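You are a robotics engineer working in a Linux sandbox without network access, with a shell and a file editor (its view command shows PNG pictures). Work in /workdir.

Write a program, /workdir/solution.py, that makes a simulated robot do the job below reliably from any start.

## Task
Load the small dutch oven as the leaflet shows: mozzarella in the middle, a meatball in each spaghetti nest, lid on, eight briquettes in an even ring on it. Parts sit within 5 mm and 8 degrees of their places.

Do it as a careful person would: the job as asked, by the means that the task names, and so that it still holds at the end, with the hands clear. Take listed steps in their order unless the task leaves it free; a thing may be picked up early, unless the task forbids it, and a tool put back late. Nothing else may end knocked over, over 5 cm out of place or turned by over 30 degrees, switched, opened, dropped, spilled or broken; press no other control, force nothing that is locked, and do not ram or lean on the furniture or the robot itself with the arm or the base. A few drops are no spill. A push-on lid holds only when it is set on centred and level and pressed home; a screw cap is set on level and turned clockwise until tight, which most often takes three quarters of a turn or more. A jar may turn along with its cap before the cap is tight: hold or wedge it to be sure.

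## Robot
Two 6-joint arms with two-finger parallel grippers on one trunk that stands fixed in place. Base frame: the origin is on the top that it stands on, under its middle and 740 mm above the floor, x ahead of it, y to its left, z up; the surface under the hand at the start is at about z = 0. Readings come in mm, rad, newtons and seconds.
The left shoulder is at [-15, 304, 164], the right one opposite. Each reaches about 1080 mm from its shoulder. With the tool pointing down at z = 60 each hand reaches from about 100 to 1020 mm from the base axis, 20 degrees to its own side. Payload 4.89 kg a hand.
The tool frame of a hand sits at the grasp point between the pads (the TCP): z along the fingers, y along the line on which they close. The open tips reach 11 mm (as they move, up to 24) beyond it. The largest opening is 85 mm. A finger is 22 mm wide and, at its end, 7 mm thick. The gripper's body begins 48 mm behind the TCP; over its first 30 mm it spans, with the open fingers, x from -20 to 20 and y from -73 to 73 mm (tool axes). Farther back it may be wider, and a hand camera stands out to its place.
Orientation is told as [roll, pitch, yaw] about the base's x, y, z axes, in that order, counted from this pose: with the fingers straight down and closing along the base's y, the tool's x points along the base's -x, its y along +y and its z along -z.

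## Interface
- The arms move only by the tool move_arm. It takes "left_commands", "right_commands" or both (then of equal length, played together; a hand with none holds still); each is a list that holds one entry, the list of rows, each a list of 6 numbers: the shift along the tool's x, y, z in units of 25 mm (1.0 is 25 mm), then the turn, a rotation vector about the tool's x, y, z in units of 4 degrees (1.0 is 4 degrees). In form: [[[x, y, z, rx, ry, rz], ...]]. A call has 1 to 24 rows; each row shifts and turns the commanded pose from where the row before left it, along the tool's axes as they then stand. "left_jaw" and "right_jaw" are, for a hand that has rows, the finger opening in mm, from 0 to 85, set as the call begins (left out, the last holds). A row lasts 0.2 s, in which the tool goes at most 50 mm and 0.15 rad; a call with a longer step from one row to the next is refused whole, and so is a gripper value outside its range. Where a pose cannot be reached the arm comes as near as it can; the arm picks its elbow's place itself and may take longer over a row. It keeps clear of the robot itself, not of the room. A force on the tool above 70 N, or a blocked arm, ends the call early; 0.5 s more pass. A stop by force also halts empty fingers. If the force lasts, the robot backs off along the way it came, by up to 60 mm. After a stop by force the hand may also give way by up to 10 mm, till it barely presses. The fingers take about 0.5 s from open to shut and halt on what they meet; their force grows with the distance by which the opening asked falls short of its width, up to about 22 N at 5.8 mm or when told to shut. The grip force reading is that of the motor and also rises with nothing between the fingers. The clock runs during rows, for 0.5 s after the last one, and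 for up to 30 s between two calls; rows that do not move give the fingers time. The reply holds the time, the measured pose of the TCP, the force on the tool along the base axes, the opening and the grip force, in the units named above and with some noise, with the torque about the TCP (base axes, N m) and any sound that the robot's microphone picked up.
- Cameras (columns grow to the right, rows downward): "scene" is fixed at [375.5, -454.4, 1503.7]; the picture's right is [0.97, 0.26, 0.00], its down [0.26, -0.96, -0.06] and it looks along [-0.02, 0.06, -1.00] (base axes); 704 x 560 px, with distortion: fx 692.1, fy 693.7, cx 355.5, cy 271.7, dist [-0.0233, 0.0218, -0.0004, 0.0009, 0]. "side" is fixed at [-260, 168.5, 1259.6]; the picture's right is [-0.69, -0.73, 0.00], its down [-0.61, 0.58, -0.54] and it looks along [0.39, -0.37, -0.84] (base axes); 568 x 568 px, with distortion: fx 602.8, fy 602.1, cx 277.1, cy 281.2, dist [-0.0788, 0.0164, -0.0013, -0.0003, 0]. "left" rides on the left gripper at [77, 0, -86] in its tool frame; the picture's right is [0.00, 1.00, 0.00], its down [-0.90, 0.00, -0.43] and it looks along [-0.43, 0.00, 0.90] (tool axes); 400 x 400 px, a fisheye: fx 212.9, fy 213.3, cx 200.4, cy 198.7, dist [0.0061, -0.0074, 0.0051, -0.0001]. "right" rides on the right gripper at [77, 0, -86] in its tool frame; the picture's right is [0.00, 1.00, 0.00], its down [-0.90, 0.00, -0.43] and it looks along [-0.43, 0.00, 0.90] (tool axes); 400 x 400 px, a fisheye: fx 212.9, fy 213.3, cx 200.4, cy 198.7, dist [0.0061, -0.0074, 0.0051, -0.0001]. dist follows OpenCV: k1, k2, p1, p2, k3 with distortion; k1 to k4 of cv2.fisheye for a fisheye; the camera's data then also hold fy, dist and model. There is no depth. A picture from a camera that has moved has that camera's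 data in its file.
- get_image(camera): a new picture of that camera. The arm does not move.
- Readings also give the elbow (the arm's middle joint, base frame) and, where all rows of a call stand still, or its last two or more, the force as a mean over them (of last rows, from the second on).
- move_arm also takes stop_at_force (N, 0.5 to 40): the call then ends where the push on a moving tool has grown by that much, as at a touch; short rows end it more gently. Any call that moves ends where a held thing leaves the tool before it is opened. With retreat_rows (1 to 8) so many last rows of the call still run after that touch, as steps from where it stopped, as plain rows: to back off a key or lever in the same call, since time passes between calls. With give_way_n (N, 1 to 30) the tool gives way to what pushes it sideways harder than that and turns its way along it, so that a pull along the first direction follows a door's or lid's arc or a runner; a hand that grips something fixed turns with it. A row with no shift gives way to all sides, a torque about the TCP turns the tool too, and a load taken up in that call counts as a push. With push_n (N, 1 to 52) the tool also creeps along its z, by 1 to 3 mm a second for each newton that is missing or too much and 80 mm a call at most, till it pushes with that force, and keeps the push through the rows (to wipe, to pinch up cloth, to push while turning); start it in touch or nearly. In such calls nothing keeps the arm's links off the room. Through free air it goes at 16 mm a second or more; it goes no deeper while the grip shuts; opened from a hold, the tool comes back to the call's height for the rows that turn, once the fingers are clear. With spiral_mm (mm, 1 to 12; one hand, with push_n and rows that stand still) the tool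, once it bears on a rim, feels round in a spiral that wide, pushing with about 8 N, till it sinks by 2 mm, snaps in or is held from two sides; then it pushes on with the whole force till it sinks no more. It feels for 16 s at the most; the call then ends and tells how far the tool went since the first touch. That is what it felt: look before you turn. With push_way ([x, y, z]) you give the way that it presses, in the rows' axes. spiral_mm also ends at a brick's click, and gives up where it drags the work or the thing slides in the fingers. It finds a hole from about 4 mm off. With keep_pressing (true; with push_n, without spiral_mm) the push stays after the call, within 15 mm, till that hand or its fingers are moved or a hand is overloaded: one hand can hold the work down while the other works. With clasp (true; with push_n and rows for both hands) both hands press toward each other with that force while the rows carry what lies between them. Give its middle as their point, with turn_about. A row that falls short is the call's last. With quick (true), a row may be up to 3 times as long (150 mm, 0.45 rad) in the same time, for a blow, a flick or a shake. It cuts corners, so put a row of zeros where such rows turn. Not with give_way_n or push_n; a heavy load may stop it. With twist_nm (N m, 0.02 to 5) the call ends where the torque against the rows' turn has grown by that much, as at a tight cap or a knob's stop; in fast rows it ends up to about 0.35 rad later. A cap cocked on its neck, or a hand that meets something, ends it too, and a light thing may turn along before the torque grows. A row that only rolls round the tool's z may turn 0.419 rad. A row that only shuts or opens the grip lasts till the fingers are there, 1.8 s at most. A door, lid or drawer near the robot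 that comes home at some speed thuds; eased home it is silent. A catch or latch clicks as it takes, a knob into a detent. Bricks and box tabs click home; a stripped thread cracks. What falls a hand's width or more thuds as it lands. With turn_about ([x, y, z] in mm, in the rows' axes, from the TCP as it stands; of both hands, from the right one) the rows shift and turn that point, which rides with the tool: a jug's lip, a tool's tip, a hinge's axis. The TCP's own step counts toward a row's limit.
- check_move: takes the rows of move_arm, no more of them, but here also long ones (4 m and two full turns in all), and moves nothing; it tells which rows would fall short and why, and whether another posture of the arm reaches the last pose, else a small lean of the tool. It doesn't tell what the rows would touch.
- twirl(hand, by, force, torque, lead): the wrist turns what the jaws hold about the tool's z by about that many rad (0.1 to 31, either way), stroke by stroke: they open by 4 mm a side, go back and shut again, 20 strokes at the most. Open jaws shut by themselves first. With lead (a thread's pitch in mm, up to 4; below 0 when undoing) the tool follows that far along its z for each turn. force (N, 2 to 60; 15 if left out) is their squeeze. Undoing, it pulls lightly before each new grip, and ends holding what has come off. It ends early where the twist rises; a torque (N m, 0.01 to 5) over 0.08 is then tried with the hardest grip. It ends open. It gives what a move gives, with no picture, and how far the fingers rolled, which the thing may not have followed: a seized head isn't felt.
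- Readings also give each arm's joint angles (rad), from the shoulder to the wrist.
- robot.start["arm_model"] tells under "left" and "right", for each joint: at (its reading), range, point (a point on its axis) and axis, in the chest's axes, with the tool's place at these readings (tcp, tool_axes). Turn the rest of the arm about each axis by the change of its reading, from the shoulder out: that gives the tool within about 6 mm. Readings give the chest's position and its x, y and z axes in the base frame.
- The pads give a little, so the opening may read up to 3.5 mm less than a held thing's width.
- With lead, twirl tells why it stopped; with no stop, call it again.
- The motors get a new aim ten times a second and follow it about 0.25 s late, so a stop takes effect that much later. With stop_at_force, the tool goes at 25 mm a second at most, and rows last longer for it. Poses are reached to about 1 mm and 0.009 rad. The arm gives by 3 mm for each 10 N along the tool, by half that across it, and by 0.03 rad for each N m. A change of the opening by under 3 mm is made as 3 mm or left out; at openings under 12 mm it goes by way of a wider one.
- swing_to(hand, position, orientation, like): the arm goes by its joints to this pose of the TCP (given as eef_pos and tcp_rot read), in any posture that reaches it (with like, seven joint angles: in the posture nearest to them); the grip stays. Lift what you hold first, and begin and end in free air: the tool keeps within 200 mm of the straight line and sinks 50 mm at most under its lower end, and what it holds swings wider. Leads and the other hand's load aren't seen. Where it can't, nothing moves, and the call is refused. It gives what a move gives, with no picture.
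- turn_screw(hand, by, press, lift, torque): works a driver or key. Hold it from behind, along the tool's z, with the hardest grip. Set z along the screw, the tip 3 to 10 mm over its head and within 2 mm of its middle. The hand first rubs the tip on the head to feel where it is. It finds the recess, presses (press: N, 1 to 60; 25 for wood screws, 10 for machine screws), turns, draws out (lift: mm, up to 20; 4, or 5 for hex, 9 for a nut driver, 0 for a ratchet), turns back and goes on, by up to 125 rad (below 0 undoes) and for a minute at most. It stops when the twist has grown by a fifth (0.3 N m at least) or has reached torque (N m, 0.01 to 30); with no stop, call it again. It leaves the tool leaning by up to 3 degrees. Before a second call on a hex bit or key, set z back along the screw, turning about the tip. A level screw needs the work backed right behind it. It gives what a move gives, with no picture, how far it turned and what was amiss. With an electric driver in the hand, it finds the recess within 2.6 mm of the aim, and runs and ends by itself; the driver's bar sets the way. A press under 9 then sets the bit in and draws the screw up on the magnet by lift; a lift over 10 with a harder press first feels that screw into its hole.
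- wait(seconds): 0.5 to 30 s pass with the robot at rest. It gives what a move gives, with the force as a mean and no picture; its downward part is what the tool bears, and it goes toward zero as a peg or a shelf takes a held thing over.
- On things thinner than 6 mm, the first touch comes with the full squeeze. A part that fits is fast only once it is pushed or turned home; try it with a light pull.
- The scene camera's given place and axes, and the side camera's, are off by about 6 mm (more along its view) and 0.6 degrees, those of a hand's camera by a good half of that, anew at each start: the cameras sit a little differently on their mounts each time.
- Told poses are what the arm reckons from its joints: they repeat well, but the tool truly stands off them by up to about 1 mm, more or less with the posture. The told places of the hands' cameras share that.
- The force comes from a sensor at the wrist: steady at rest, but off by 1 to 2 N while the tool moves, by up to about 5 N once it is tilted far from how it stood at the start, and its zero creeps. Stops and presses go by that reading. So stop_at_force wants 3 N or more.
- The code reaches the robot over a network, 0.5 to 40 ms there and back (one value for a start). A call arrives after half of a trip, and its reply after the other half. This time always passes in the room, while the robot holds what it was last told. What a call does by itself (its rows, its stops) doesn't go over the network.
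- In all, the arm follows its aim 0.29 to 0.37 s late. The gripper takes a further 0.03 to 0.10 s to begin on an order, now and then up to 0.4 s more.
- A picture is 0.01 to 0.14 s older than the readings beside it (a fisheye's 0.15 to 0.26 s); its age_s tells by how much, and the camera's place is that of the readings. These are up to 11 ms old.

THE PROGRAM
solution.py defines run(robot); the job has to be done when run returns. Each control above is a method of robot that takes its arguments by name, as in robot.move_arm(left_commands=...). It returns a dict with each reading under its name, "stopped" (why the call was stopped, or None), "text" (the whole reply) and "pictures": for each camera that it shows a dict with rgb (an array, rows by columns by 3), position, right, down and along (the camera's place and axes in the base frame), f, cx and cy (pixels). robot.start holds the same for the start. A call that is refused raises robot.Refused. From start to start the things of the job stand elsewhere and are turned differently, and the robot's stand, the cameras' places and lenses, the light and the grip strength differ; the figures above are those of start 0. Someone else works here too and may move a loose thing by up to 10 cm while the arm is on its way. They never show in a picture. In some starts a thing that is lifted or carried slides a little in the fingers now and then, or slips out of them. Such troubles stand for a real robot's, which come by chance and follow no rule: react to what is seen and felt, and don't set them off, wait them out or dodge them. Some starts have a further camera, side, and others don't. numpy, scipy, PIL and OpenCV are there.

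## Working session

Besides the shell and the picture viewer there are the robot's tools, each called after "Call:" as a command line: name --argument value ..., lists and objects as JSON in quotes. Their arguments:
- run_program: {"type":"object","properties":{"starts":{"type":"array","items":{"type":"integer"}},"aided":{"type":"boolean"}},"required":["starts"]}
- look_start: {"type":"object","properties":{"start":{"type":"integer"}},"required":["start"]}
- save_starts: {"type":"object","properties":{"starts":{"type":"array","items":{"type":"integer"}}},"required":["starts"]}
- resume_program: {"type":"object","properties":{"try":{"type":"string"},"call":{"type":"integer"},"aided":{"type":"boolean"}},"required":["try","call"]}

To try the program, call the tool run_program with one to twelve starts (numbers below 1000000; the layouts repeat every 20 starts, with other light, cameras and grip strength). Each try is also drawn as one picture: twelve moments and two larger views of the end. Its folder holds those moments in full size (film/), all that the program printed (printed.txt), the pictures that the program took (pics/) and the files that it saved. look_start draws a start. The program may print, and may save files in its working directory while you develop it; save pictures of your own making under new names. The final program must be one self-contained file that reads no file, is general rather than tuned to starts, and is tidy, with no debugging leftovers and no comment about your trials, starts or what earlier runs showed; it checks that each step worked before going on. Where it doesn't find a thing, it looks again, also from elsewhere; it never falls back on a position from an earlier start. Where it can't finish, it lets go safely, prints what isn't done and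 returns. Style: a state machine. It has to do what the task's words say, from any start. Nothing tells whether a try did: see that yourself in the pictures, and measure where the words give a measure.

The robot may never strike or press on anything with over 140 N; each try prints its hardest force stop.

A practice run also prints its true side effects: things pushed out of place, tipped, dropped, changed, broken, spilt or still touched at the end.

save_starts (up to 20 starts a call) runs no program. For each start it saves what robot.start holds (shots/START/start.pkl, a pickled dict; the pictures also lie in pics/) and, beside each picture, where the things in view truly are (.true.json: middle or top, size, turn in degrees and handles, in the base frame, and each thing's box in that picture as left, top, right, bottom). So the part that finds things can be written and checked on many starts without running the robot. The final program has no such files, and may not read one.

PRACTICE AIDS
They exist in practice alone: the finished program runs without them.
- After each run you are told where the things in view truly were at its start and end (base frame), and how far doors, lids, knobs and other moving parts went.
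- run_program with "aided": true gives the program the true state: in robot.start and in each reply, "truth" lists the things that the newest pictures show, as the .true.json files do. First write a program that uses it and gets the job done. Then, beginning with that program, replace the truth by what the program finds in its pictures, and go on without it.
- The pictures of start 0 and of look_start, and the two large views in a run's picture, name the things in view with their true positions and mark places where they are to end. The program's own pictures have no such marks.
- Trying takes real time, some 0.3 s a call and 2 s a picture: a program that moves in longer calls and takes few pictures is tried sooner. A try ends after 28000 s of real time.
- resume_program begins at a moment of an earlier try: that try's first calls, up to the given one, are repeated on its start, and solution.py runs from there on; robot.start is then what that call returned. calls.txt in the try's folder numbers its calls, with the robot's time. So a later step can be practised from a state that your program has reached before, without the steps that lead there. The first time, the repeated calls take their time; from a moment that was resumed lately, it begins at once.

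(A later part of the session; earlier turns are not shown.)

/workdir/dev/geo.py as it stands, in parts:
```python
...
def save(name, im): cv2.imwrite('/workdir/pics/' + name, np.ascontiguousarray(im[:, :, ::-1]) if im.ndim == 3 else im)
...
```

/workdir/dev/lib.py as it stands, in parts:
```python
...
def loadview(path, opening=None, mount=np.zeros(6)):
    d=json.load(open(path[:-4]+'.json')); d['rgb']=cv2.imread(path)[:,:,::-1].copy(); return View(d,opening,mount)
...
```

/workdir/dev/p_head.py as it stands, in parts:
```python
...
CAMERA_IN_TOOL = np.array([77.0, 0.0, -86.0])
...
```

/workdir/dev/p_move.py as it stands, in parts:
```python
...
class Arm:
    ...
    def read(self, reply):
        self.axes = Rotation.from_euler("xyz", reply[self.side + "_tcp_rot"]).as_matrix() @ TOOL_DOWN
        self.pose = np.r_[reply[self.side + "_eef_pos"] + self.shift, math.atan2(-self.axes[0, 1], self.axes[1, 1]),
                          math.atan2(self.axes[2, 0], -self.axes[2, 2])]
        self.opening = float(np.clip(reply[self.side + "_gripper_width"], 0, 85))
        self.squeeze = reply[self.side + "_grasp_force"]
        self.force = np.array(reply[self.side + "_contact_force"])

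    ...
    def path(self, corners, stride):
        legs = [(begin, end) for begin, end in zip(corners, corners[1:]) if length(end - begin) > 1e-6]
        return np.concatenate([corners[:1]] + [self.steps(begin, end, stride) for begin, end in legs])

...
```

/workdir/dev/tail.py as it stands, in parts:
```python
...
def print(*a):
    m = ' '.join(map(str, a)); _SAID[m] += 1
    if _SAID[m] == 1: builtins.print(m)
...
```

View /workdir/pics/o90.png

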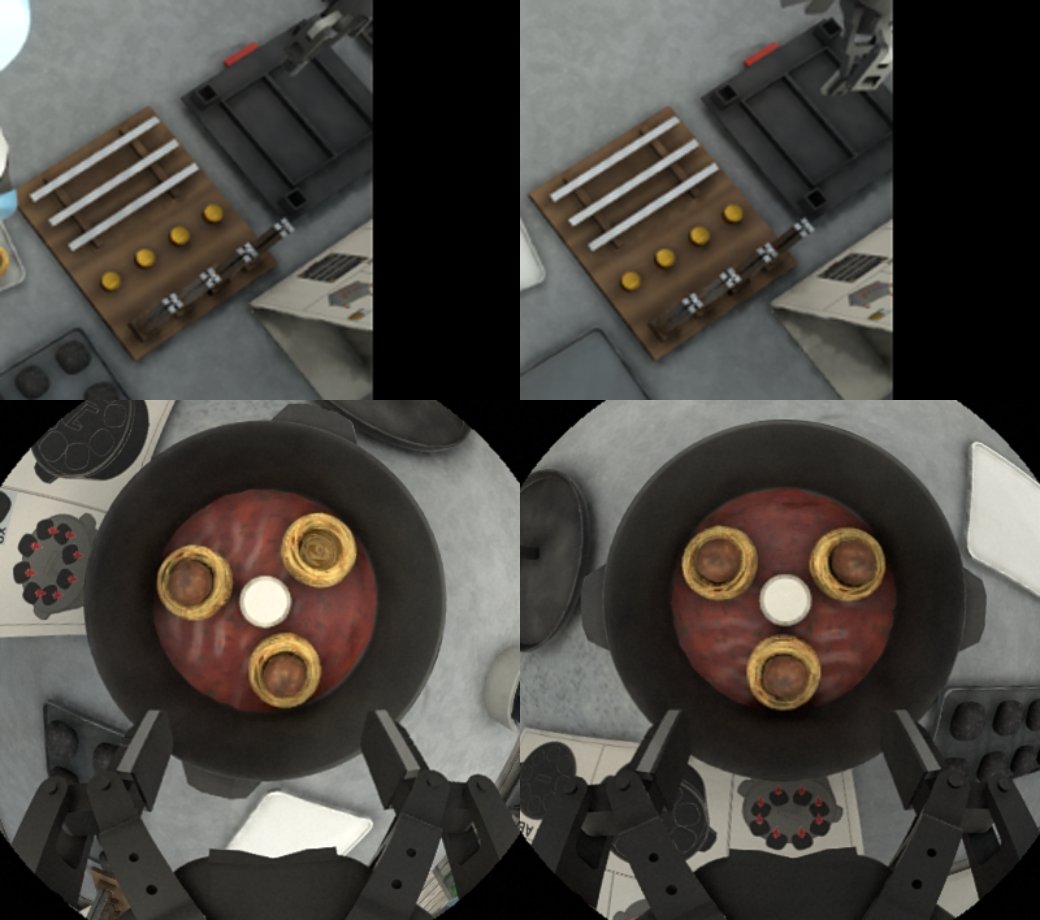

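```bash
cd /workdir/dev; cat > t92.py <<'E'
from lib import *
np.set_printoptions(precision=0, suppress=True, linewidth=220)
TILT=math.atan2(.43,.9); CAM=np.array([[0,-math.cos(TILT),-math.sin(TILT)],[1,0,0],[0,-math.sin(TILT),math.cos(TILT)]])
for s in (159,160,161):
    fs=sorted(f for f in glob.glob(f'/workdir/runs/059_start{s}/pics/*t.png') if '/000_' not in f)
    print(s)
    ims=[]
    for f in fs:
        v=loadview(f,85); R=v.axes@CAM.T; p=v.place-R@CAMERA_IN_TOOL
        im=cv2.resize(cv2.imread(f)[:,:,::-1],(160,160),interpolation=cv2.INTER_AREA).copy()
        cv2.putText(im,os.path.basename(f)[:5],(2,14),0,0.5,(0,255,255),1); ims.append(im)
    while len(ims)%11: ims.append(ims[0]*0)
    save(f'o92_{s}.png',np.vstack([np.hstack(ims[i:i+11]) for i in range(0,len(ims),11)]))
    L=open(f'/workdir/runs/059_start{s}/calls.txt').read().splitlines()
    print([l for l in L if len(l.split())>4][:10])
E
python t92.py
```

```text
159
[]
160
[]
161
[]
```

View /workdir/pics/o92_159.png

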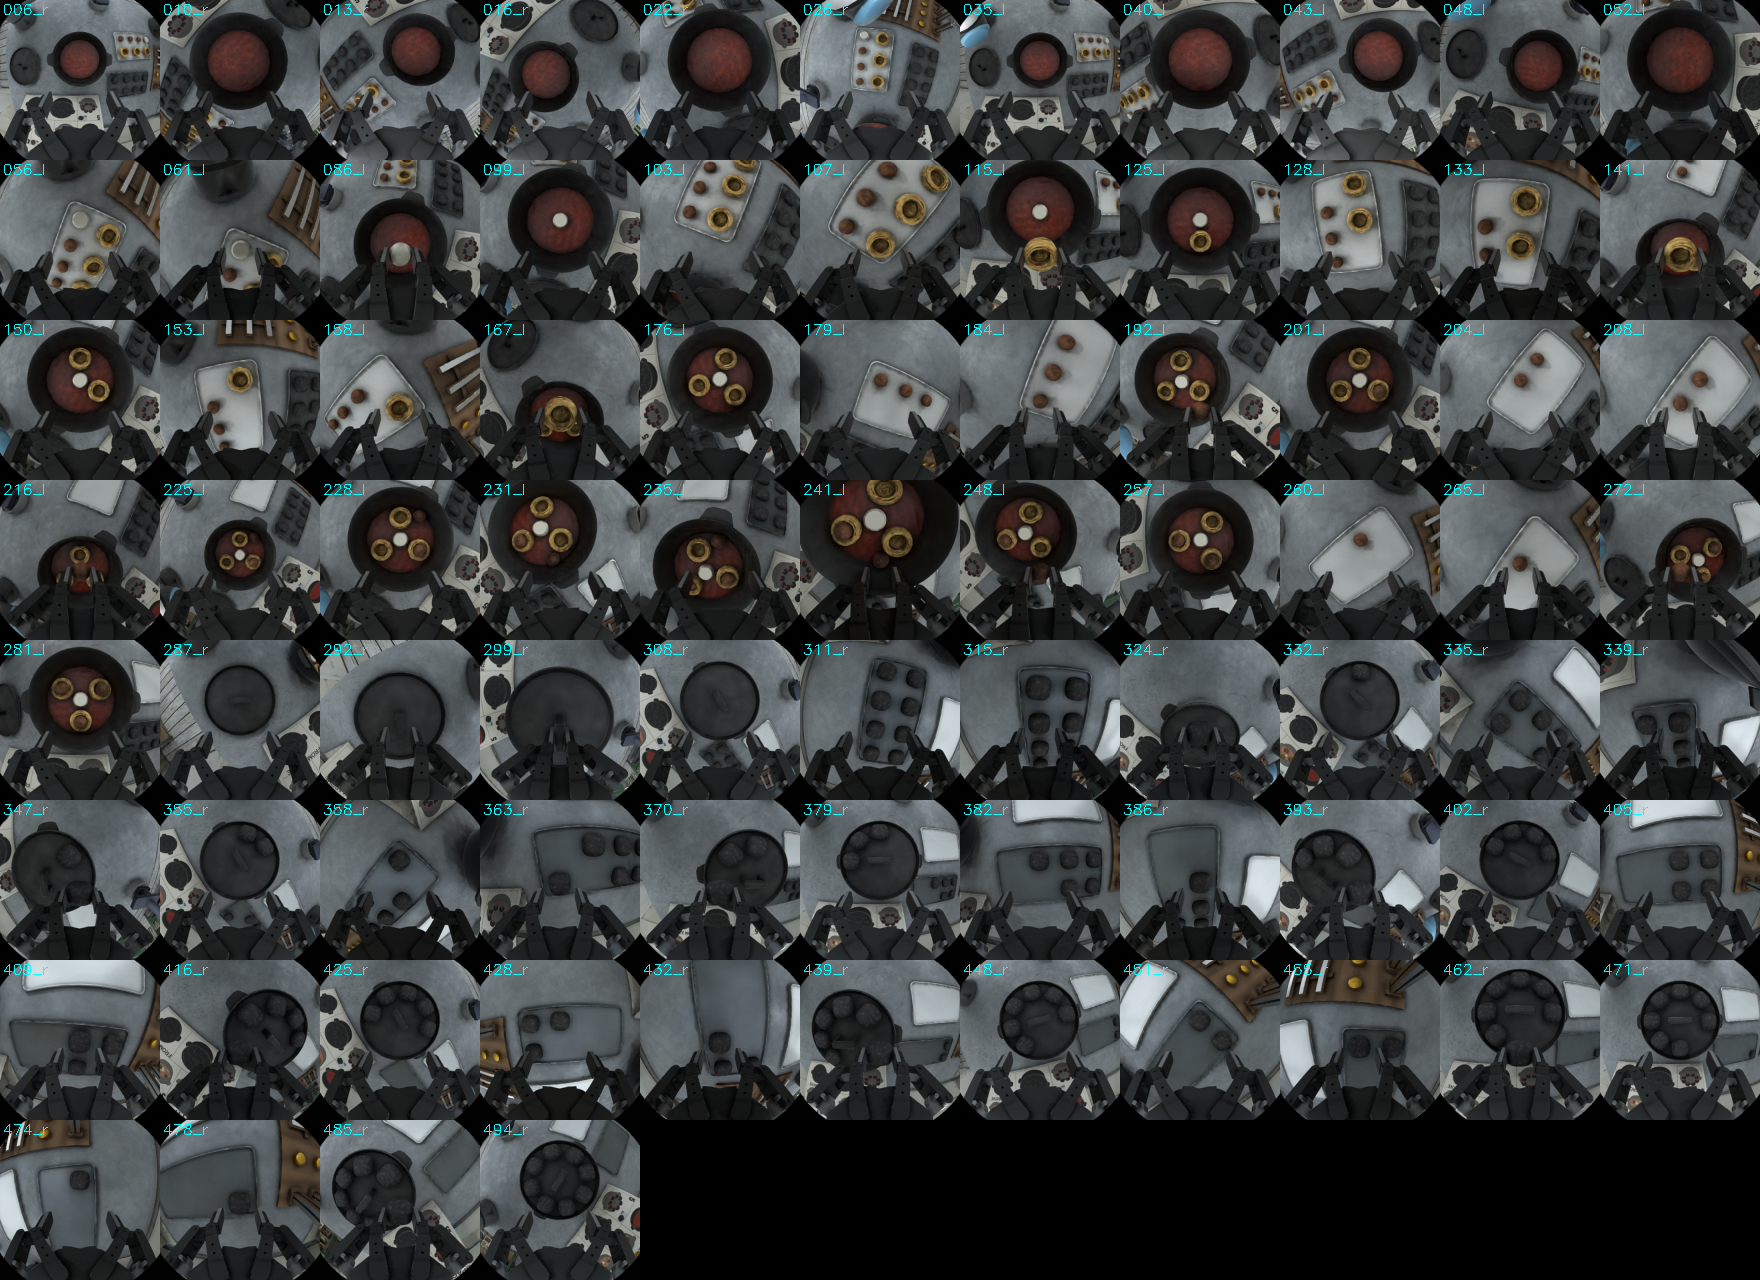

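View /workdir/pics/o92_160.png

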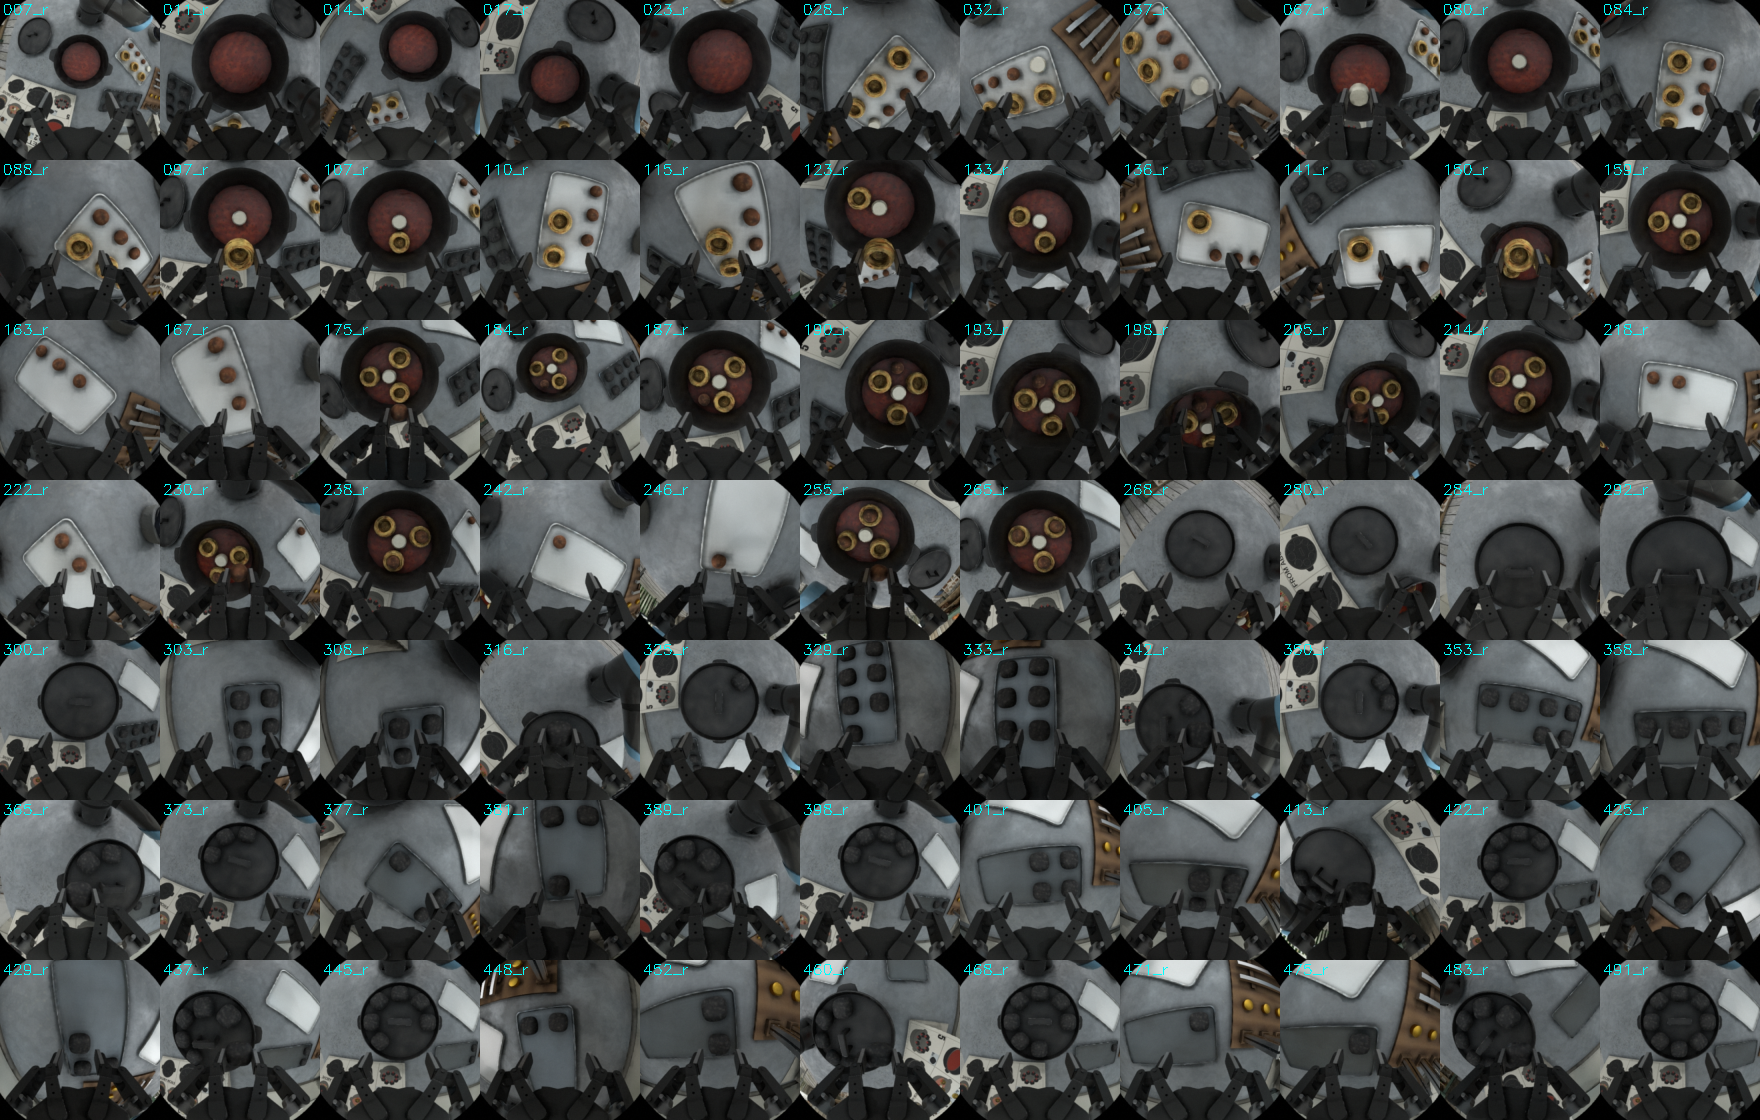

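View /workdir/pics/o92_161.png

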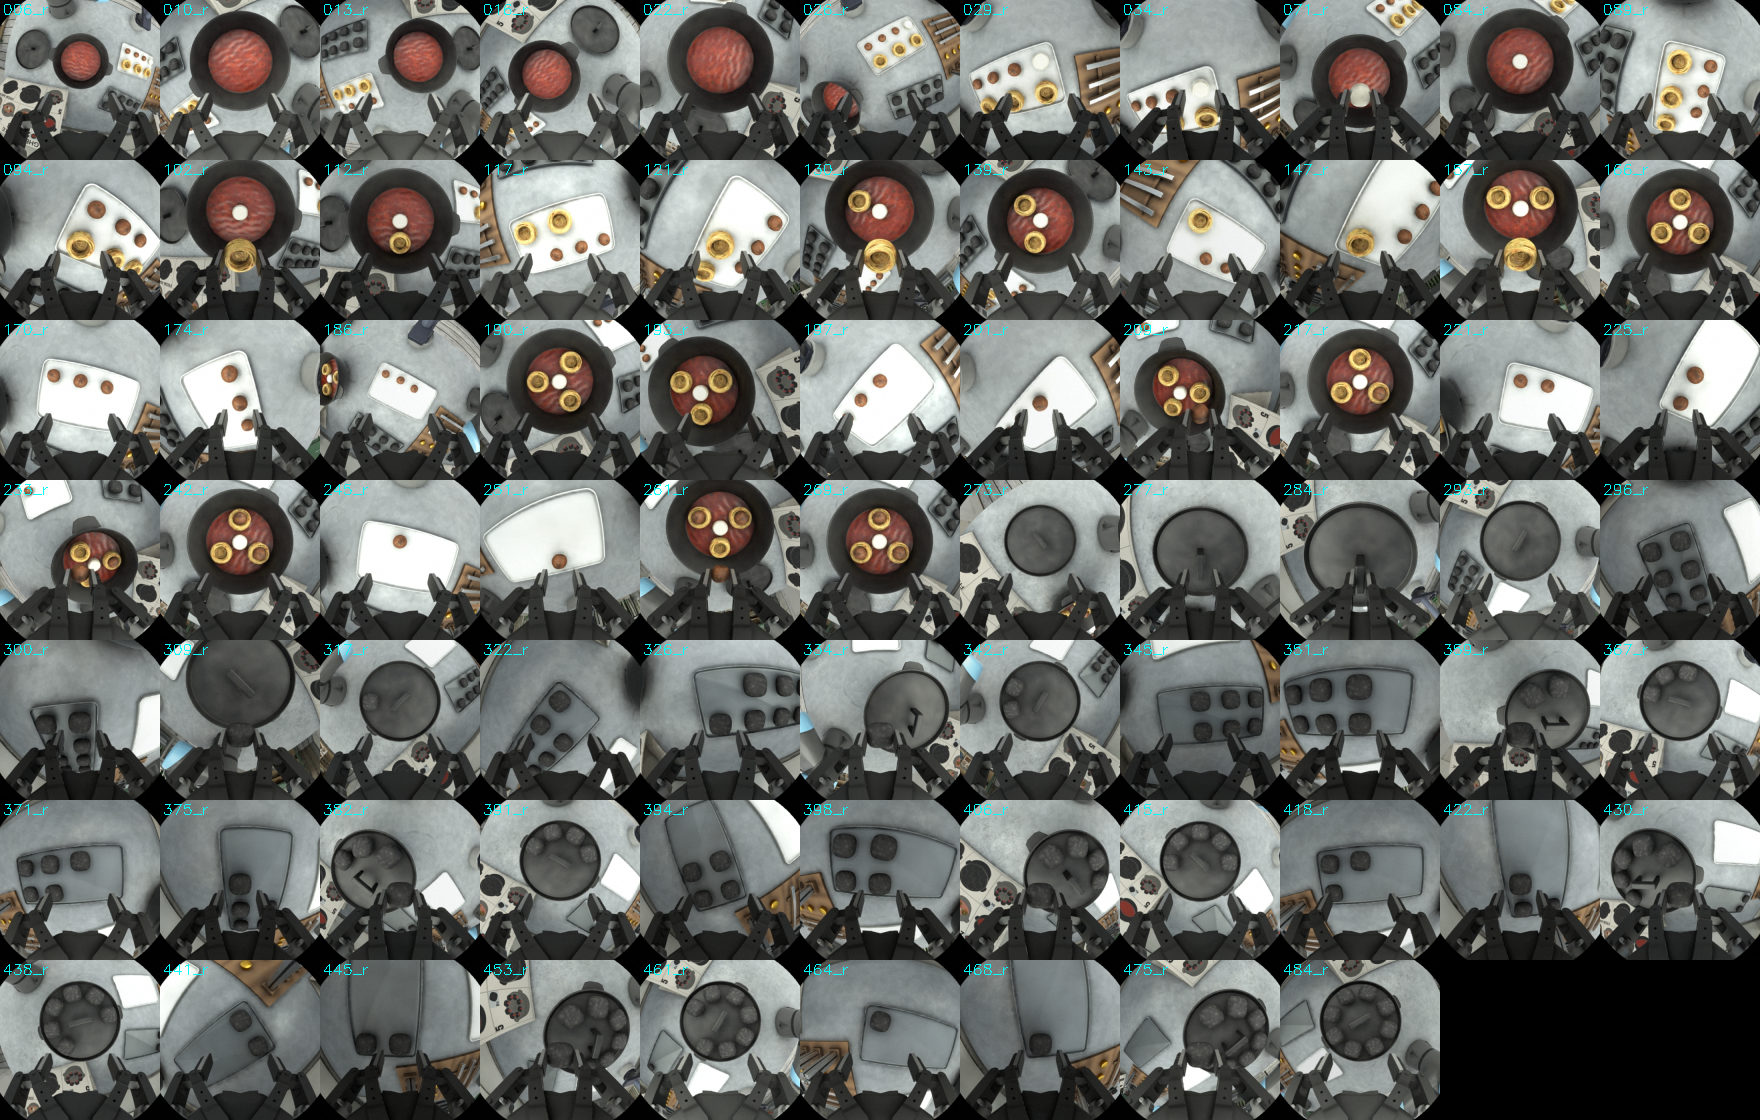

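Call:
run_program --starts '[164,165,166,167,168,169,170,171,172,173]'

```text
start 164: the program ran to its end; ended at 804 s after 458 calls; force stops 0; side effects: none; picture: runs/060_start164/film.png
truly, at the start (base frame, mm): small oven lid middle [316.0, -404.0, 26.0], turned -39.0 degrees; mozzarella piece middle [138.0, 273.0, 15.0], turned 114.0 degrees; spaghetti nest middle [205.0, 294.0, 17.0], turned -66.0 degrees; frozen meatball middle [162.0, 218.0, 18.0], turned -66.0 degrees; spaghetti nest middle [238.0, 219.0, 17.0], turned 4.0 degrees; frozen meatball middle [186.0, 163.0, 18.0], turned 34.0 degrees; spaghetti nest middle [271.0, 144.0, 17.0], turned 74.0 degrees; frozen meatball middle [211.0, 108.0, 18.0], turned 134.0 degrees; quick-light briquette middle [438.0, 321.0, 17.0], turned -91.0 degrees; quick-light briquette middle [436.0, 253.0, 17.0], turned -87.0 degrees; quick-light briquette middle [434.0, 185.0, 17.0], turned -94.0 degrees; quick-light briquette middle [431.0, 117.0, 17.0], turned -96.0 degrees; quick-light briquette middle [506.0, 319.0, 17.0], turned -99.0 degrees; quick-light briquette middle [504.0, 251.0, 17.0], turned -98.0 degrees; quick-light briquette middle [502.0, 183.0, 17.0], turned -93.0 degrees; quick-light briquette middle [499.0, 115.0, 17.0], turned -99.0 degrees
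truly, at the end (base frame, mm): small oven lid middle [325.0, -100.0, 124.0], turned 90.0 degrees; mozzarella piece middle [325.0, -101.0, 44.0], turned 113.0 degrees; spaghetti nest middle [300.0, -146.0, 46.0], turned 38.0 degrees; frozen meatball middle [300.0, -146.0, 58.0], turned -75.0 degrees; spaghetti nest middle [298.0, -56.0, 46.0], turned -12.0 degrees; frozen meatball middle [299.0, -57.0, 58.0], turned 49.0 degrees; spaghetti nest middle [378.0, -100.0, 46.0], turned 164.0 degrees; frozen meatball middle [377.0, -99.0, 58.0], turned 133.0 degrees; quick-light briquette middle [398.0, -101.0, 123.0], turned -90.0 degrees; quick-light briquette middle [377.0, -149.0, 123.0], turned 45.0 degrees; quick-light briquette middle [274.0, -50.0, 123.0], turned -136.0 degrees; quick-light briquette middle [254.0, -100.0, 123.0], turned -179.0 degrees; quick-light briquette middle [377.0, -49.0, 123.0], turned -45.0 degrees; quick-light briquette middle [326.0, -29.0, 123.0], turned 90.0 degrees; quick-light briquette middle [276.0, -151.0, 123.0], turned -135.0 degrees; quick-light briquette middle [327.0, -172.0, 123.0], turned -90.0 degrees
The oven is loaded.

start 165: the program ran to its end; ended at 775 s after 446 calls; force stops 0; side effects: none; picture: runs/060_start165/film.png
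truly, at the start (base frame, mm): small oven lid middle [268.0, -320.0, 26.0], turned -87.0 degrees; mozzarella piece middle [220.0, 406.0, 15.0], turned 77.0 degrees; spaghetti nest middle [286.0, 382.0, 17.0], turned -103.0 degrees; frozen meatball middle [206.0, 347.0, 18.0], turned -103.0 degrees; spaghetti nest middle [267.0, 302.0, 17.0], turned -33.0 degrees; frozen meatball middle [192.0, 289.0, 18.0], turned -3.0 degrees; spaghetti nest middle [249.0, 222.0, 17.0], turned 37.0 degrees; frozen meatball middle [179.0, 230.0, 18.0], turned 97.0 degrees; quick-light briquette middle [441.0, 418.0, 17.0], turned -93.0 degrees; quick-light briquette middle [437.0, 351.0, 17.0], turned -88.0 degrees; quick-light briquette middle [432.0, 283.0, 17.0], turned -95.0 degrees; quick-light briquette middle [428.0, 215.0, 17.0], turned -98.0 degrees; quick-light briquette middle [509.0, 414.0, 17.0], turned -100.0 degrees; quick-light briquette middle [505.0, 346.0, 17.0], turned -100.0 degrees; quick-light briquette middle [500.0, 278.0, 17.0], turned -95.0 degrees; quick-light briquette middle [496.0, 211.0, 17.0], turned -100.0 degrees
truly, at the end (base frame, mm): small oven lid middle [326.0, 2.0, 124.0], turned -90.0 degrees; mozzarella piece middle [326.0, -1.0, 44.0], turned 32.0 degrees; spaghetti nest middle [300.0, -47.0, 46.0], turned -28.0 degrees; frozen meatball middle [300.0, -45.0, 58.0], turned -56.0 degrees; spaghetti nest middle [300.0, 46.0, 46.0], turned -63.0 degrees; frozen meatball middle [299.0, 44.0, 58.0], turned -16.0 degrees; spaghetti nest middle [379.0, 0.0, 46.0], turned -112.0 degrees; frozen meatball middle [379.0, 1.0, 58.0], turned 126.0 degrees; quick-light briquette middle [326.0, 73.0, 123.0], turned 0.0 degrees; quick-light briquette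 middle [276.0, 52.0, 123.0], turned 45.0 degrees; quick-light briquette middle [326.0, -70.0, 123.0], turned 0.0 degrees; quick-light briquette middle [253.0, 1.0, 123.0], turned -90.0 degrees; quick-light briquette middle [375.0, 53.0, 123.0], turned -135.0 degrees; quick-light briquette middle [397.0, 2.0, 123.0], turned -180.0 degrees; quick-light briquette middle [377.0, -48.0, 123.0], turned 135.0 degrees; quick-light briquette middle [275.0, -50.0, 123.0], turned 135.0 degrees
pick: the lid isn't where it was
The oven is loaded.

start 166: the program ran to its end; ended at 847 s after 491 calls; force stops 0; side effects: none; picture: runs/060_start166/film.png
truly, at the start (base frame, mm): small oven lid middle [236.0, -814.0, 26.0], turned 116.0 degrees; mozzarella piece middle [167.0, -115.0, 15.0], turned 106.0 degrees; spaghetti nest middle [237.0, -104.0, 17.0], turned -74.0 degrees; frozen meatball middle [184.0, -173.0, 18.0], turned -74.0 degrees; spaghetti nest middle [259.0, -183.0, 17.0], turned -4.0 degrees; frozen meatball middle [200.0, -231.0, 18.0], turned 26.0 degrees; spaghetti nest middle [281.0, -262.0, 17.0], turned 66.0 degrees; frozen meatball middle [216.0, -288.0, 18.0], turned 126.0 degrees; quick-light briquette middle [418.0, -85.0, 17.0], turned -89.0 degrees; quick-light briquette middle [418.0, -153.0, 17.0], turned -85.0 degrees; quick-light briquette middle [418.0, -221.0, 17.0], turned -92.0 degrees; quick-light briquette middle [417.0, -289.0, 17.0], turned -95.0 degrees; quick-light briquette middle [486.0, -85.0, 17.0], turned -97.0 degrees; quick-light briquette middle [486.0, -153.0, 17.0], turned -96.0 degrees; quick-light briquette middle [486.0, -221.0, 17.0], turned -91.0 degrees; quick-light briquette middle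 [485.0, -289.0, 17.0], turned -97.0 degrees
truly, at the end (base frame, mm): small oven lid middle [327.0, -500.0, 124.0], turned 90.0 degrees; mozzarella piece middle [325.0, -501.0, 44.0], turned 30.0 degrees; spaghetti nest middle [299.0, -544.0, 46.0], turned 32.0 degrees; frozen meatball middle [377.0, -499.0, 58.0], turned -150.0 degrees; spaghetti nest middle [300.0, -455.0, 46.0], turned -49.0 degrees; frozen meatball middle [298.0, -454.0, 58.0], turned -19.0 degrees; spaghetti nest middle [378.0, -500.0, 46.0], turned 21.0 degrees; quick-light briquette middle [398.0, -499.0, 123.0], turned -90.0 degrees; quick-light briquette middle [275.0, -450.0, 123.0], turned -44.0 degrees; quick-light briquette middle [326.0, -571.0, 123.0], turned 180.0 degrees; quick-light briquette middle [275.0, -549.0, 123.0], turned 135.0 degrees; quick-light briquette middle [377.0, -449.0, 123.0], turned -135.0 degrees; quick-light briquette middle [324.0, -428.0, 123.0], turned -180.0 degrees; quick-light briquette middle [375.0, -550.0, 123.0], turned -135.0 degrees; quick-light briquette middle [255.0, -500.0, 123.0], turned 90.0 degrees; small dutch oven middle [325.0, -500.0, 53.0], turned -90.0 degrees
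pick: there is no free way for the right arm
pick: there is no free way for the left arm
The oven is loaded.

start 167: the program ran to its end; ended at 711 s after 416 calls; force stops 0; side effects: none; picture: runs/060_start167/film.png
truly, at the start (base frame, mm): small oven lid middle [261.0, -602.0, 26.0], turned 69.0 degrees; mozzarella piece middle [202.0, 62.0, 15.0], turned 105.0 degrees; spaghetti nest middle [272.0, 73.0, 17.0], turned -75.0 degrees; frozen meatball middle [217.0, 4.0, 18.0], turned -75.0 degrees; spaghetti nest middle [293.0, -7.0, 17.0], turned -5.0 degrees; frozen meatball middle [233.0, -54.0, 18.0], turned 25.0 degrees; spaghetti nest middle [314.0, -86.0, 17.0], turned 65.0 degrees; frozen meatball middle [248.0, -112.0, 18.0], turned 125.0 degrees; quick-light briquette middle [440.0, 92.0, 17.0], turned -76.0 degrees; quick-light briquette middle [455.0, 26.0, 17.0], turned -72.0 degrees; quick-light briquette middle [470.0, -40.0, 17.0], turned -79.0 degrees; quick-light briquette middle [485.0, -107.0, 17.0], turned -82.0 degrees; quick-light briquette middle [507.0, 107.0, 17.0], turned -84.0 degrees; quick-light briquette middle [522.0, 41.0, 17.0], turned -83.0 degrees; quick-light briquette middle [536.0, -25.0, 17.0], turned -78.0 degrees; quick-light briquette middle [551.0, -92.0, 17.0], turned -84.0 degrees
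truly, at the end (base frame, mm): small oven lid middle [326.0, -299.0, 124.0], turned 90.0 degrees; mozzarella piece middle [325.0, -299.0, 44.0], turned 45.0 degrees; spaghetti nest middle [297.0, -344.0, 46.0], turned 150.0 degrees; frozen meatball middle [378.0, -298.0, 58.0], turned -136.0 degrees; spaghetti nest middle [300.0, -254.0, 46.0], turned 10.0 degrees; frozen meatball middle [300.0, -253.0, 58.0], turned -21.0 degrees; spaghetti nest middle [378.0, -298.0, 46.0], turned -58.0 degrees; frozen meatball middle [299.0, -342.0, 58.0], turned -159.0 degrees; quick-light briquette middle [398.0, -298.0, 123.0], turned 180.0 degrees; quick-light briquette middle [277.0, -248.0, 123.0], turned -135.0 degrees; quick-light briquette middle [323.0, -370.0, 123.0], turned 0.0 degrees; quick-light briquette middle [255.0, -297.0, 123.0], turned 89.0 degrees; quick-light briquette middle [378.0, -248.0, 123.0], turned -135.0 degrees; quick-light briquette middle [327.0, -227.0, 123.0], turned 0.0 degrees; quick-light briquette middle [376.0, -349.0, 123.0], turned -46.0 degrees; quick-light briquette middle [275.0, -349.0, 123.0], turned 135.0 degrees
The oven is loaded.

start 168: the program ran to its end; ended at 714 s after 405 calls; force stops 0; side effects: none; picture: runs/060_start168/film.png
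truly, at the start (base frame, mm): small oven lid middle [219.0, -809.0, 26.0], turned 97.0 degrees; mozzarella piece middle [231.0, -93.0, 15.0], turned 88.0 degrees; spaghetti nest middle [301.0, -104.0, 17.0], turned -92.0 degrees; frozen meatball middle [229.0, -153.0, 18.0], turned -92.0 degrees; spaghetti nest middle [298.0, -186.0, 17.0], turned -22.0 degrees; frozen meatball middle [227.0, -213.0, 18.0], turned 8.0 degrees; spaghetti nest middle [294.0, -268.0, 17.0], turned 48.0 degrees; frozen meatball middle [224.0, -273.0, 18.0], turned 108.0 degrees; quick-light briquette middle [496.0, -118.0, 17.0], turned -88.0 degrees; quick-light briquette middle [497.0, -186.0, 17.0], turned -84.0 degrees; quick-light briquette middle [498.0, -254.0, 17.0], turned -91.0 degrees; quick-light briquette middle [499.0, -322.0, 17.0], turned -94.0 degrees; quick-light briquette middle [564.0, -117.0, 17.0], turned -96.0 degrees; quick-light briquette middle [565.0, -185.0, 17.0], turned -95.0 degrees; quick-light briquette middle [566.0, -253.0, 17.0], turned -90.0 degrees; quick-light briquette middle [567.0, -321.0, 17.0], turned -96.0 degrees
truly, at the end (base frame, mm): small oven lid middle [327.0, -499.0, 124.0], turned 90.0 degrees; mozzarella piece middle [326.0, -502.0, 44.0], turned 28.0 degrees; spaghetti nest middle [298.0, -544.0, 46.0], turned 133.0 degrees; frozen meatball middle [378.0, -500.0, 58.0], turned -167.0 degrees; spaghetti nest middle [301.0, -455.0, 46.0], turned -38.0 degrees; frozen meatball middle [300.0, -454.0, 58.0], turned -36.0 degrees; spaghetti nest middle [379.0, -500.0, 46.0], turned 18.0 degrees; frozen meatball middle [299.0, -544.0, 58.0], turned 49.0 degrees; quick-light briquette middle [396.0, -497.0, 123.0], turned -90.0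 degrees; quick-light briquette middle [254.0, -500.0, 123.0], turned 90.0 degrees; quick-light briquette middle [275.0, -449.0, 123.0], turned -45.0 degrees; quick-light briquette middle [275.0, -550.0, 123.0], turned -135.0 degrees; quick-light briquette middle [376.0, -450.0, 123.0], turned 135.0 degrees; quick-light briquette middle [325.0, -428.0, 123.0], turned -180.0 degrees; quick-light briquette middle [376.0, -549.0, 123.0], turned -135.0 degrees; quick-light briquette middle [325.0, -570.0, 123.0], turned -180.0 degrees
The oven is loaded.

start 169: the program ran to its end; ended at 779 s after 453 calls; force stops 0; side effects: none; picture: runs/060_start169/film.png
truly, at the start (base frame, mm): small oven lid middle [286.0, -589.0, 26.0], turned 145.0 degrees; mozzarella piece middle [113.0, 114.0, 15.0], turned 107.0 degrees; spaghetti nest middle [182.0, 126.0, 17.0], turned -73.0 degrees; frozen meatball middle [130.0, 56.0, 18.0], turned -73.0 degrees; spaghetti nest middle [206.0, 48.0, 17.0], turned -3.0 degrees; frozen meatball middle [148.0, -1.0, 18.0], turned 27.0 degrees; spaghetti nest middle [230.0, -31.0, 17.0], turned 67.0 degrees; frozen meatball middle [165.0, -59.0, 18.0], turned 127.0 degrees; quick-light briquette middle [357.0, 138.0, 17.0], turned -90.0 degrees; quick-light briquette middle [357.0, 70.0, 17.0], turned -85.0 degrees; quick-light briquette middle [356.0, 2.0, 17.0], turned -93.0 degrees; quick-light briquette middle [355.0, -66.0, 17.0], turned -95.0 degrees; quick-light briquette middle [425.0, 137.0, 17.0], turned -97.0 degrees; quick-light briquette middle [425.0, 69.0, 17.0], turned -97.0 degrees; quick-light briquette middle [424.0, 1.0, 17.0], turned -92.0 degrees; quick-light briquette middle [423.0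, -67.0, 17.0], turned -97.0 degrees
truly, at the end (base frame, mm): small oven lid middle [277.0, -249.0, 124.0], turned 90.0 degrees; mozzarella piece middle [275.0, -252.0, 44.0], turned 167.0 degrees; spaghetti nest middle [251.0, -294.0, 46.0], turned 1.0 degrees; frozen meatball middle [250.0, -293.0, 58.0], turned 3.0 degrees; spaghetti nest middle [249.0, -206.0, 46.0], turned 12.0 degrees; frozen meatball middle [329.0, -249.0, 58.0], turned -62.0 degrees; spaghetti nest middle [329.0, -250.0, 46.0], turned -24.0 degrees; frozen meatball middle [251.0, -206.0, 58.0], turned 96.0 degrees; quick-light briquette middle [348.0, -250.0, 123.0], turned -90.0 degrees; quick-light briquette middle [278.0, -320.0, 123.0], turned -1.0 degrees; quick-light briquette middle [226.0, -199.0, 123.0], turned -45.0 degrees; quick-light briquette middle [226.0, -300.0, 123.0], turned -45.0 degrees; quick-light briquette middle [327.0, -199.0, 123.0], turned -45.0 degrees; quick-light briquette middle [276.0, -179.0, 123.0], turned 180.0 degrees; quick-light briquette middle [328.0, -299.0, 123.0], turned 45.0 degrees; quick-light briquette middle [204.0, -250.0, 123.0], turned 90.0 degrees
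pick: stopped in row 5 (right hand): the held thing left the tool; the commanded pose is now the measured one
The oven is loaded.

start 170: the program ran to its end; ended at 778 s after 431 calls; force stops 0; side effects: none; picture: runs/060_start170/film.png
truly, at the start (base frame, mm): small oven lid middle [337.0, -319.0, 26.0], turned -71.0 degrees; mozzarella piece middle [233.0, 396.0, 15.0], turned 79.0 degrees; spaghetti nest middle [300.0, 375.0, 17.0], turned -101.0 degrees; frozen meatball middle [221.0, 338.0, 18.0], turned -101.0 degrees; spaghetti nest middle [284.0, 294.0, 17.0], turned -31.0 degrees; frozen meatball middle [210.0, 279.0, 18.0], turned -1.0 degrees; spaghetti nest middle [268.0, 214.0, 17.0], turned 39.0 degrees; frozen meatball middle [198.0, 220.0, 18.0], turned 99.0 degrees; quick-light briquette middle [407.0, 405.0, 17.0], turned -81.0 degrees; quick-light briquette middle [416.0, 337.0, 17.0], turned -77.0 degrees; quick-light briquette middle [426.0, 270.0, 17.0], turned -84.0 degrees; quick-light briquette middle [435.0, 203.0, 17.0], turned -87.0 degrees; quick-light briquette middle [474.0, 414.0, 17.0], turned -89.0 degrees; quick-light briquette middle [484.0, 347.0, 17.0], turned -88.0 degrees; quick-light briquette middle [493.0, 279.0, 17.0], turned -83.0 degrees; quick-light briquette middle [503.0, 212.0, 17.0], turned -89.0 degrees
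truly, at the end (base frame, mm): small oven lid middle [325.0, 0.0, 124.0], turned -90.0 degrees; mozzarella piece middle [325.0, 0.0, 44.0], turned 33.0 degrees; spaghetti nest middle [299.0, -46.0, 46.0], turned -26.0 degrees; frozen meatball middle [299.0, -46.0, 58.0], turned 32.0 degrees; spaghetti nest middle [299.0, 45.0, 46.0], turned -62.0 degrees; frozen meatball middle [297.0, 46.0, 58.0], turned -31.0 degrees; spaghetti nest middle [378.0, -1.0, 46.0], turned -81.0 degrees; frozen meatball middle [378.0, -1.0, 58.0], turned 128.0 degrees; quick-light briquette middle [397.0, 1.0, 123.0], turned -90.0 degrees; quick-light briquette middle [375.0, -51.0, 123.0], turned -136.0 degrees; quick-light briquette middle [253.0, 0.0, 123.0], turned -91.0 degrees; quick-light briquette middle [275.0, -50.0, 123.0], turned -135.0 degrees; quick-light briquette middle [375.0, 50.0, 123.0], turned -135.0 degrees; quick-light briquette middle [325.0, 72.0, 123.0], turned 180.0 degrees; quick-light briquette middle [274.0, 52.0, 123.0], turned -135.0 degrees; quick-light briquette middle [324.0, -71.0, 123.0], turned -90.0 degrees
The oven is loaded.

start 171: the program ran to its end; ended at 741 s after 435 calls; force stops 0; side effects: none; picture: runs/060_start171/film.png
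truly, at the start (base frame, mm): small oven lid middle [226.0, -663.0, 26.0], turned 171.0 degrees; mozzarella piece middle [182.0, 16.0, 15.0], turned 95.0 degrees; spaghetti nest middle [252.0, 14.0, 17.0], turned -85.0 degrees; frozen meatball middle [187.0, -44.0, 18.0], turned -85.0 degrees; spaghetti nest middle [260.0, -68.0, 17.0], turned -15.0 degrees; frozen meatball middle [193.0, -104.0, 18.0], turned 15.0 degrees; spaghetti nest middle [267.0, -149.0, 17.0], turned 55.0 degrees; frozen meatball middle [198.0, -164.0, 18.0], turned 115.0 degrees; quick-light briquette middle [482.0, 57.0, 17.0], turned -103.0 degrees; quick-light briquette middle [466.0, -9.0, 17.0], turned -98.0 degrees; quick-light briquette middle [450.0, -75.0, 17.0], turned -105.0 degrees; quick-light briquette middle [434.0, -141.0, 17.0], turned -108.0 degrees; quick-light briquette middle [548.0, 41.0, 17.0], turned -110.0 degrees; quick-light briquette middle [532.0, -25.0, 17.0], turned -109.0 degrees; quick-light briquette middle [516.0, -91.0, 17.0], turned -104.0 degrees; quick-light briquette middle [501.0, -157.0, 17.0], turned -110.0 degrees
truly, at the end (base frame, mm): small oven lid middle [326.0, -350.0, 124.0], turned 90.0 degrees; mozzarella piece middle [325.0, -349.0, 44.0], turned 50.0 degrees; spaghetti nest middle [300.0, -395.0, 46.0], turned 156.0 degrees; frozen meatball middle [376.0, -350.0, 58.0], turned -144.0 degrees; spaghetti nest middle [300.0, -305.0, 46.0], turned -15.0 degrees; frozen meatball middle [298.0, -305.0, 58.0], turned -29.0 degrees; spaghetti nest middle [376.0, -351.0, 46.0], turned -34.0 degrees; frozen meatball middle [301.0, -396.0, 58.0], turned 103.0 degrees; quick-light briquette middle [398.0, -350.0, 123.0], turned -90.0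 degrees; quick-light briquette middle [377.0, -400.0, 123.0], turned -135.0 degrees; quick-light briquette middle [275.0, -299.0, 123.0], turned -135.0 degrees; quick-light briquette middle [327.0, -421.0, 123.0], turned -180.0 degrees; quick-light briquette middle [376.0, -299.0, 123.0], turned 135.0 degrees; quick-light briquette middle [326.0, -278.0, 123.0], turned 180.0 degrees; quick-light briquette middle [255.0, -351.0, 123.0], turned 90.0 degrees; quick-light briquette middle [274.0, -401.0, 123.0], turned -46.0 degrees
The oven is loaded.

start 172: the program ran to its end; ended at 741 s after 435 calls; force stops 0; side effects: none; picture: runs/060_start172/film.png
truly, at the start (base frame, mm): small oven lid middle [203.0, -803.0, 26.0], turned 158.0 degrees; mozzarella piece middle [168.0, -136.0, 15.0], turned 91.0 degrees; spaghetti nest middle [238.0, -142.0, 17.0], turned -89.0 degrees; frozen meatball middle [168.0, -195.0, 18.0], turned -89.0 degrees; spaghetti nest middle [239.0, -224.0, 17.0], turned -19.0 degrees; frozen meatball middle [169.0, -256.0, 18.0], turned 11.0 degrees; spaghetti nest middle [240.0, -306.0, 17.0], turned 51.0 degrees; frozen meatball middle [170.0, -315.0, 18.0], turned 111.0 degrees; quick-light briquette middle [415.0, -89.0, 17.0], turned -92.0 degrees; quick-light briquette middle [411.0, -156.0, 17.0], turned -88.0 degrees; quick-light briquette middle [407.0, -224.0, 17.0], turned -95.0 degrees; quick-light briquette middle [404.0, -292.0, 17.0], turned -98.0 degrees; quick-light briquette middle [483.0, -92.0, 17.0], turned -100.0 degrees; quick-light briquette middle [479.0, -160.0, 17.0], turned -99.0 degrees; quick-light briquette middle [475.0, -228.0, 17.0], turned -94.0 degrees; quick-light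 briquette middle [472.0, -296.0, 17.0], turned -100.0 degrees
truly, at the end (base frame, mm): small oven lid middle [326.0, -498.0, 124.0], turned -90.0 degrees; spaghetti nest middle [300.0, -543.0, 46.0], turned 121.0 degrees; spaghetti nest middle [376.0, -499.0, 46.0], turned -64.0 degrees; frozen meatball middle [297.0, -455.0, 58.0], turned -51.0 degrees; spaghetti nest middle [299.0, -454.0, 46.0], turned -40.0 degrees; frozen meatball middle [299.0, -544.0, 58.0], turned 57.0 degrees; quick-light briquette middle [254.0, -499.0, 123.0], turned -90.0 degrees; quick-light briquette middle [326.0, -429.0, 123.0], turned 0.0 degrees; quick-light briquette middle [274.0, -450.0, 123.0], turned -45.0 degrees; quick-light briquette middle [275.0, -549.0, 123.0], turned -44.0 degrees; quick-light briquette middle [376.0, -448.0, 123.0], turned 135.0 degrees; quick-light briquette middle [396.0, -498.0, 123.0], turned -90.0 degrees; quick-light briquette middle [375.0, -549.0, 123.0], turned 135.0 degrees; quick-light briquette middle [323.0, -570.0, 123.0], turned 180.0 degrees; low screen middle [410.0, 705.0, 37.0], turned -90.0 degrees; notched screen middle [492.0, 705.0, 59.0], turned -90.0 degrees
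place: stopped in row 5 (right hand): the held thing left the tool; the commanded pose is now the measured one
The oven is loaded.

start 173: the program ran to its end; ended at 765 s after 447 calls; force stops 0; side effects: none; picture: runs/060_start173/film.png
truly, at the start (base frame, mm): small oven lid middle [347.0, -392.0, 26.0], turned 15.0 degrees; mozzarella piece middle [175.0, 284.0, 15.0], turned 80.0 degrees; spaghetti nest middle [243.0, 263.0, 17.0], turned -100.0 degrees; frozen meatball middle [164.0, 225.0, 18.0], turned -100.0 degrees; spaghetti nest middle [228.0, 183.0, 17.0], turned -30.0 degrees; frozen meatball middle [154.0, 166.0, 18.0], turned 0.0 degrees; spaghetti nest middle [213.0, 102.0, 17.0], turned 40.0 degrees; frozen meatball middle [143.0, 107.0, 18.0], turned 100.0 degrees; quick-light briquette middle [463.0, 310.0, 17.0], turned -97.0 degrees; quick-light briquette middle [454.0, 242.0, 17.0], turned -93.0 degrees; quick-light briquette middle [444.0, 175.0, 17.0], turned -100.0 degrees; quick-light briquette middle [434.0, 108.0, 17.0], turned -103.0 degrees; quick-light briquette middle [531.0, 300.0, 17.0], turned -105.0 degrees; quick-light briquette middle [521.0, 233.0, 17.0], turned -104.0 degrees; quick-light briquette middle [511.0, 166.0, 17.0], turned -99.0 degrees; quick-light briquette middle [502.0, 98.0, 17.0], turned -105.0 degrees
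truly, at the end (base frame, mm): small oven lid middle [325.0, -102.0, 124.0], turned 90.0 degrees; mozzarella piece middle [325.0, -100.0, 44.0], turned 64.0 degrees; spaghetti nest middle [301.0, -146.0, 46.0], turned 4.0 degrees; frozen meatball middle [301.0, -144.0, 58.0], turned -56.0 degrees; spaghetti nest middle [300.0, -55.0, 46.0], turned -76.0 degrees; frozen meatball middle [301.0, -54.0, 58.0], turned -15.0 degrees; spaghetti nest middle [379.0, -100.0, 46.0], turned 101.0 degrees; frozen meatball middle [379.0, -101.0, 58.0], turned 117.0 degrees; quick-light briquette middle [398.0, -101.0, 123.0], turned -90.0 degrees; quick-light briquette middle [378.0, -150.0, 123.0], turned 45.0 degrees; quick-light briquette middle [328.0, -171.0, 123.0], turned 0.0 degrees; quick-light briquette middle [275.0, -151.0, 123.0], turned -135.0 degrees; quick-light briquette middle [377.0, -48.0, 123.0], turned 45.0 degrees; quick-light briquette middle [326.0, -29.0, 123.0], turned 90.0 degrees; quick-light briquette middle [274.0, -51.0, 123.0], turned -135.0 degrees; quick-light briquette middle [254.0, -100.0, 123.0], turned -180.0 degrees
The oven is loaded.
```

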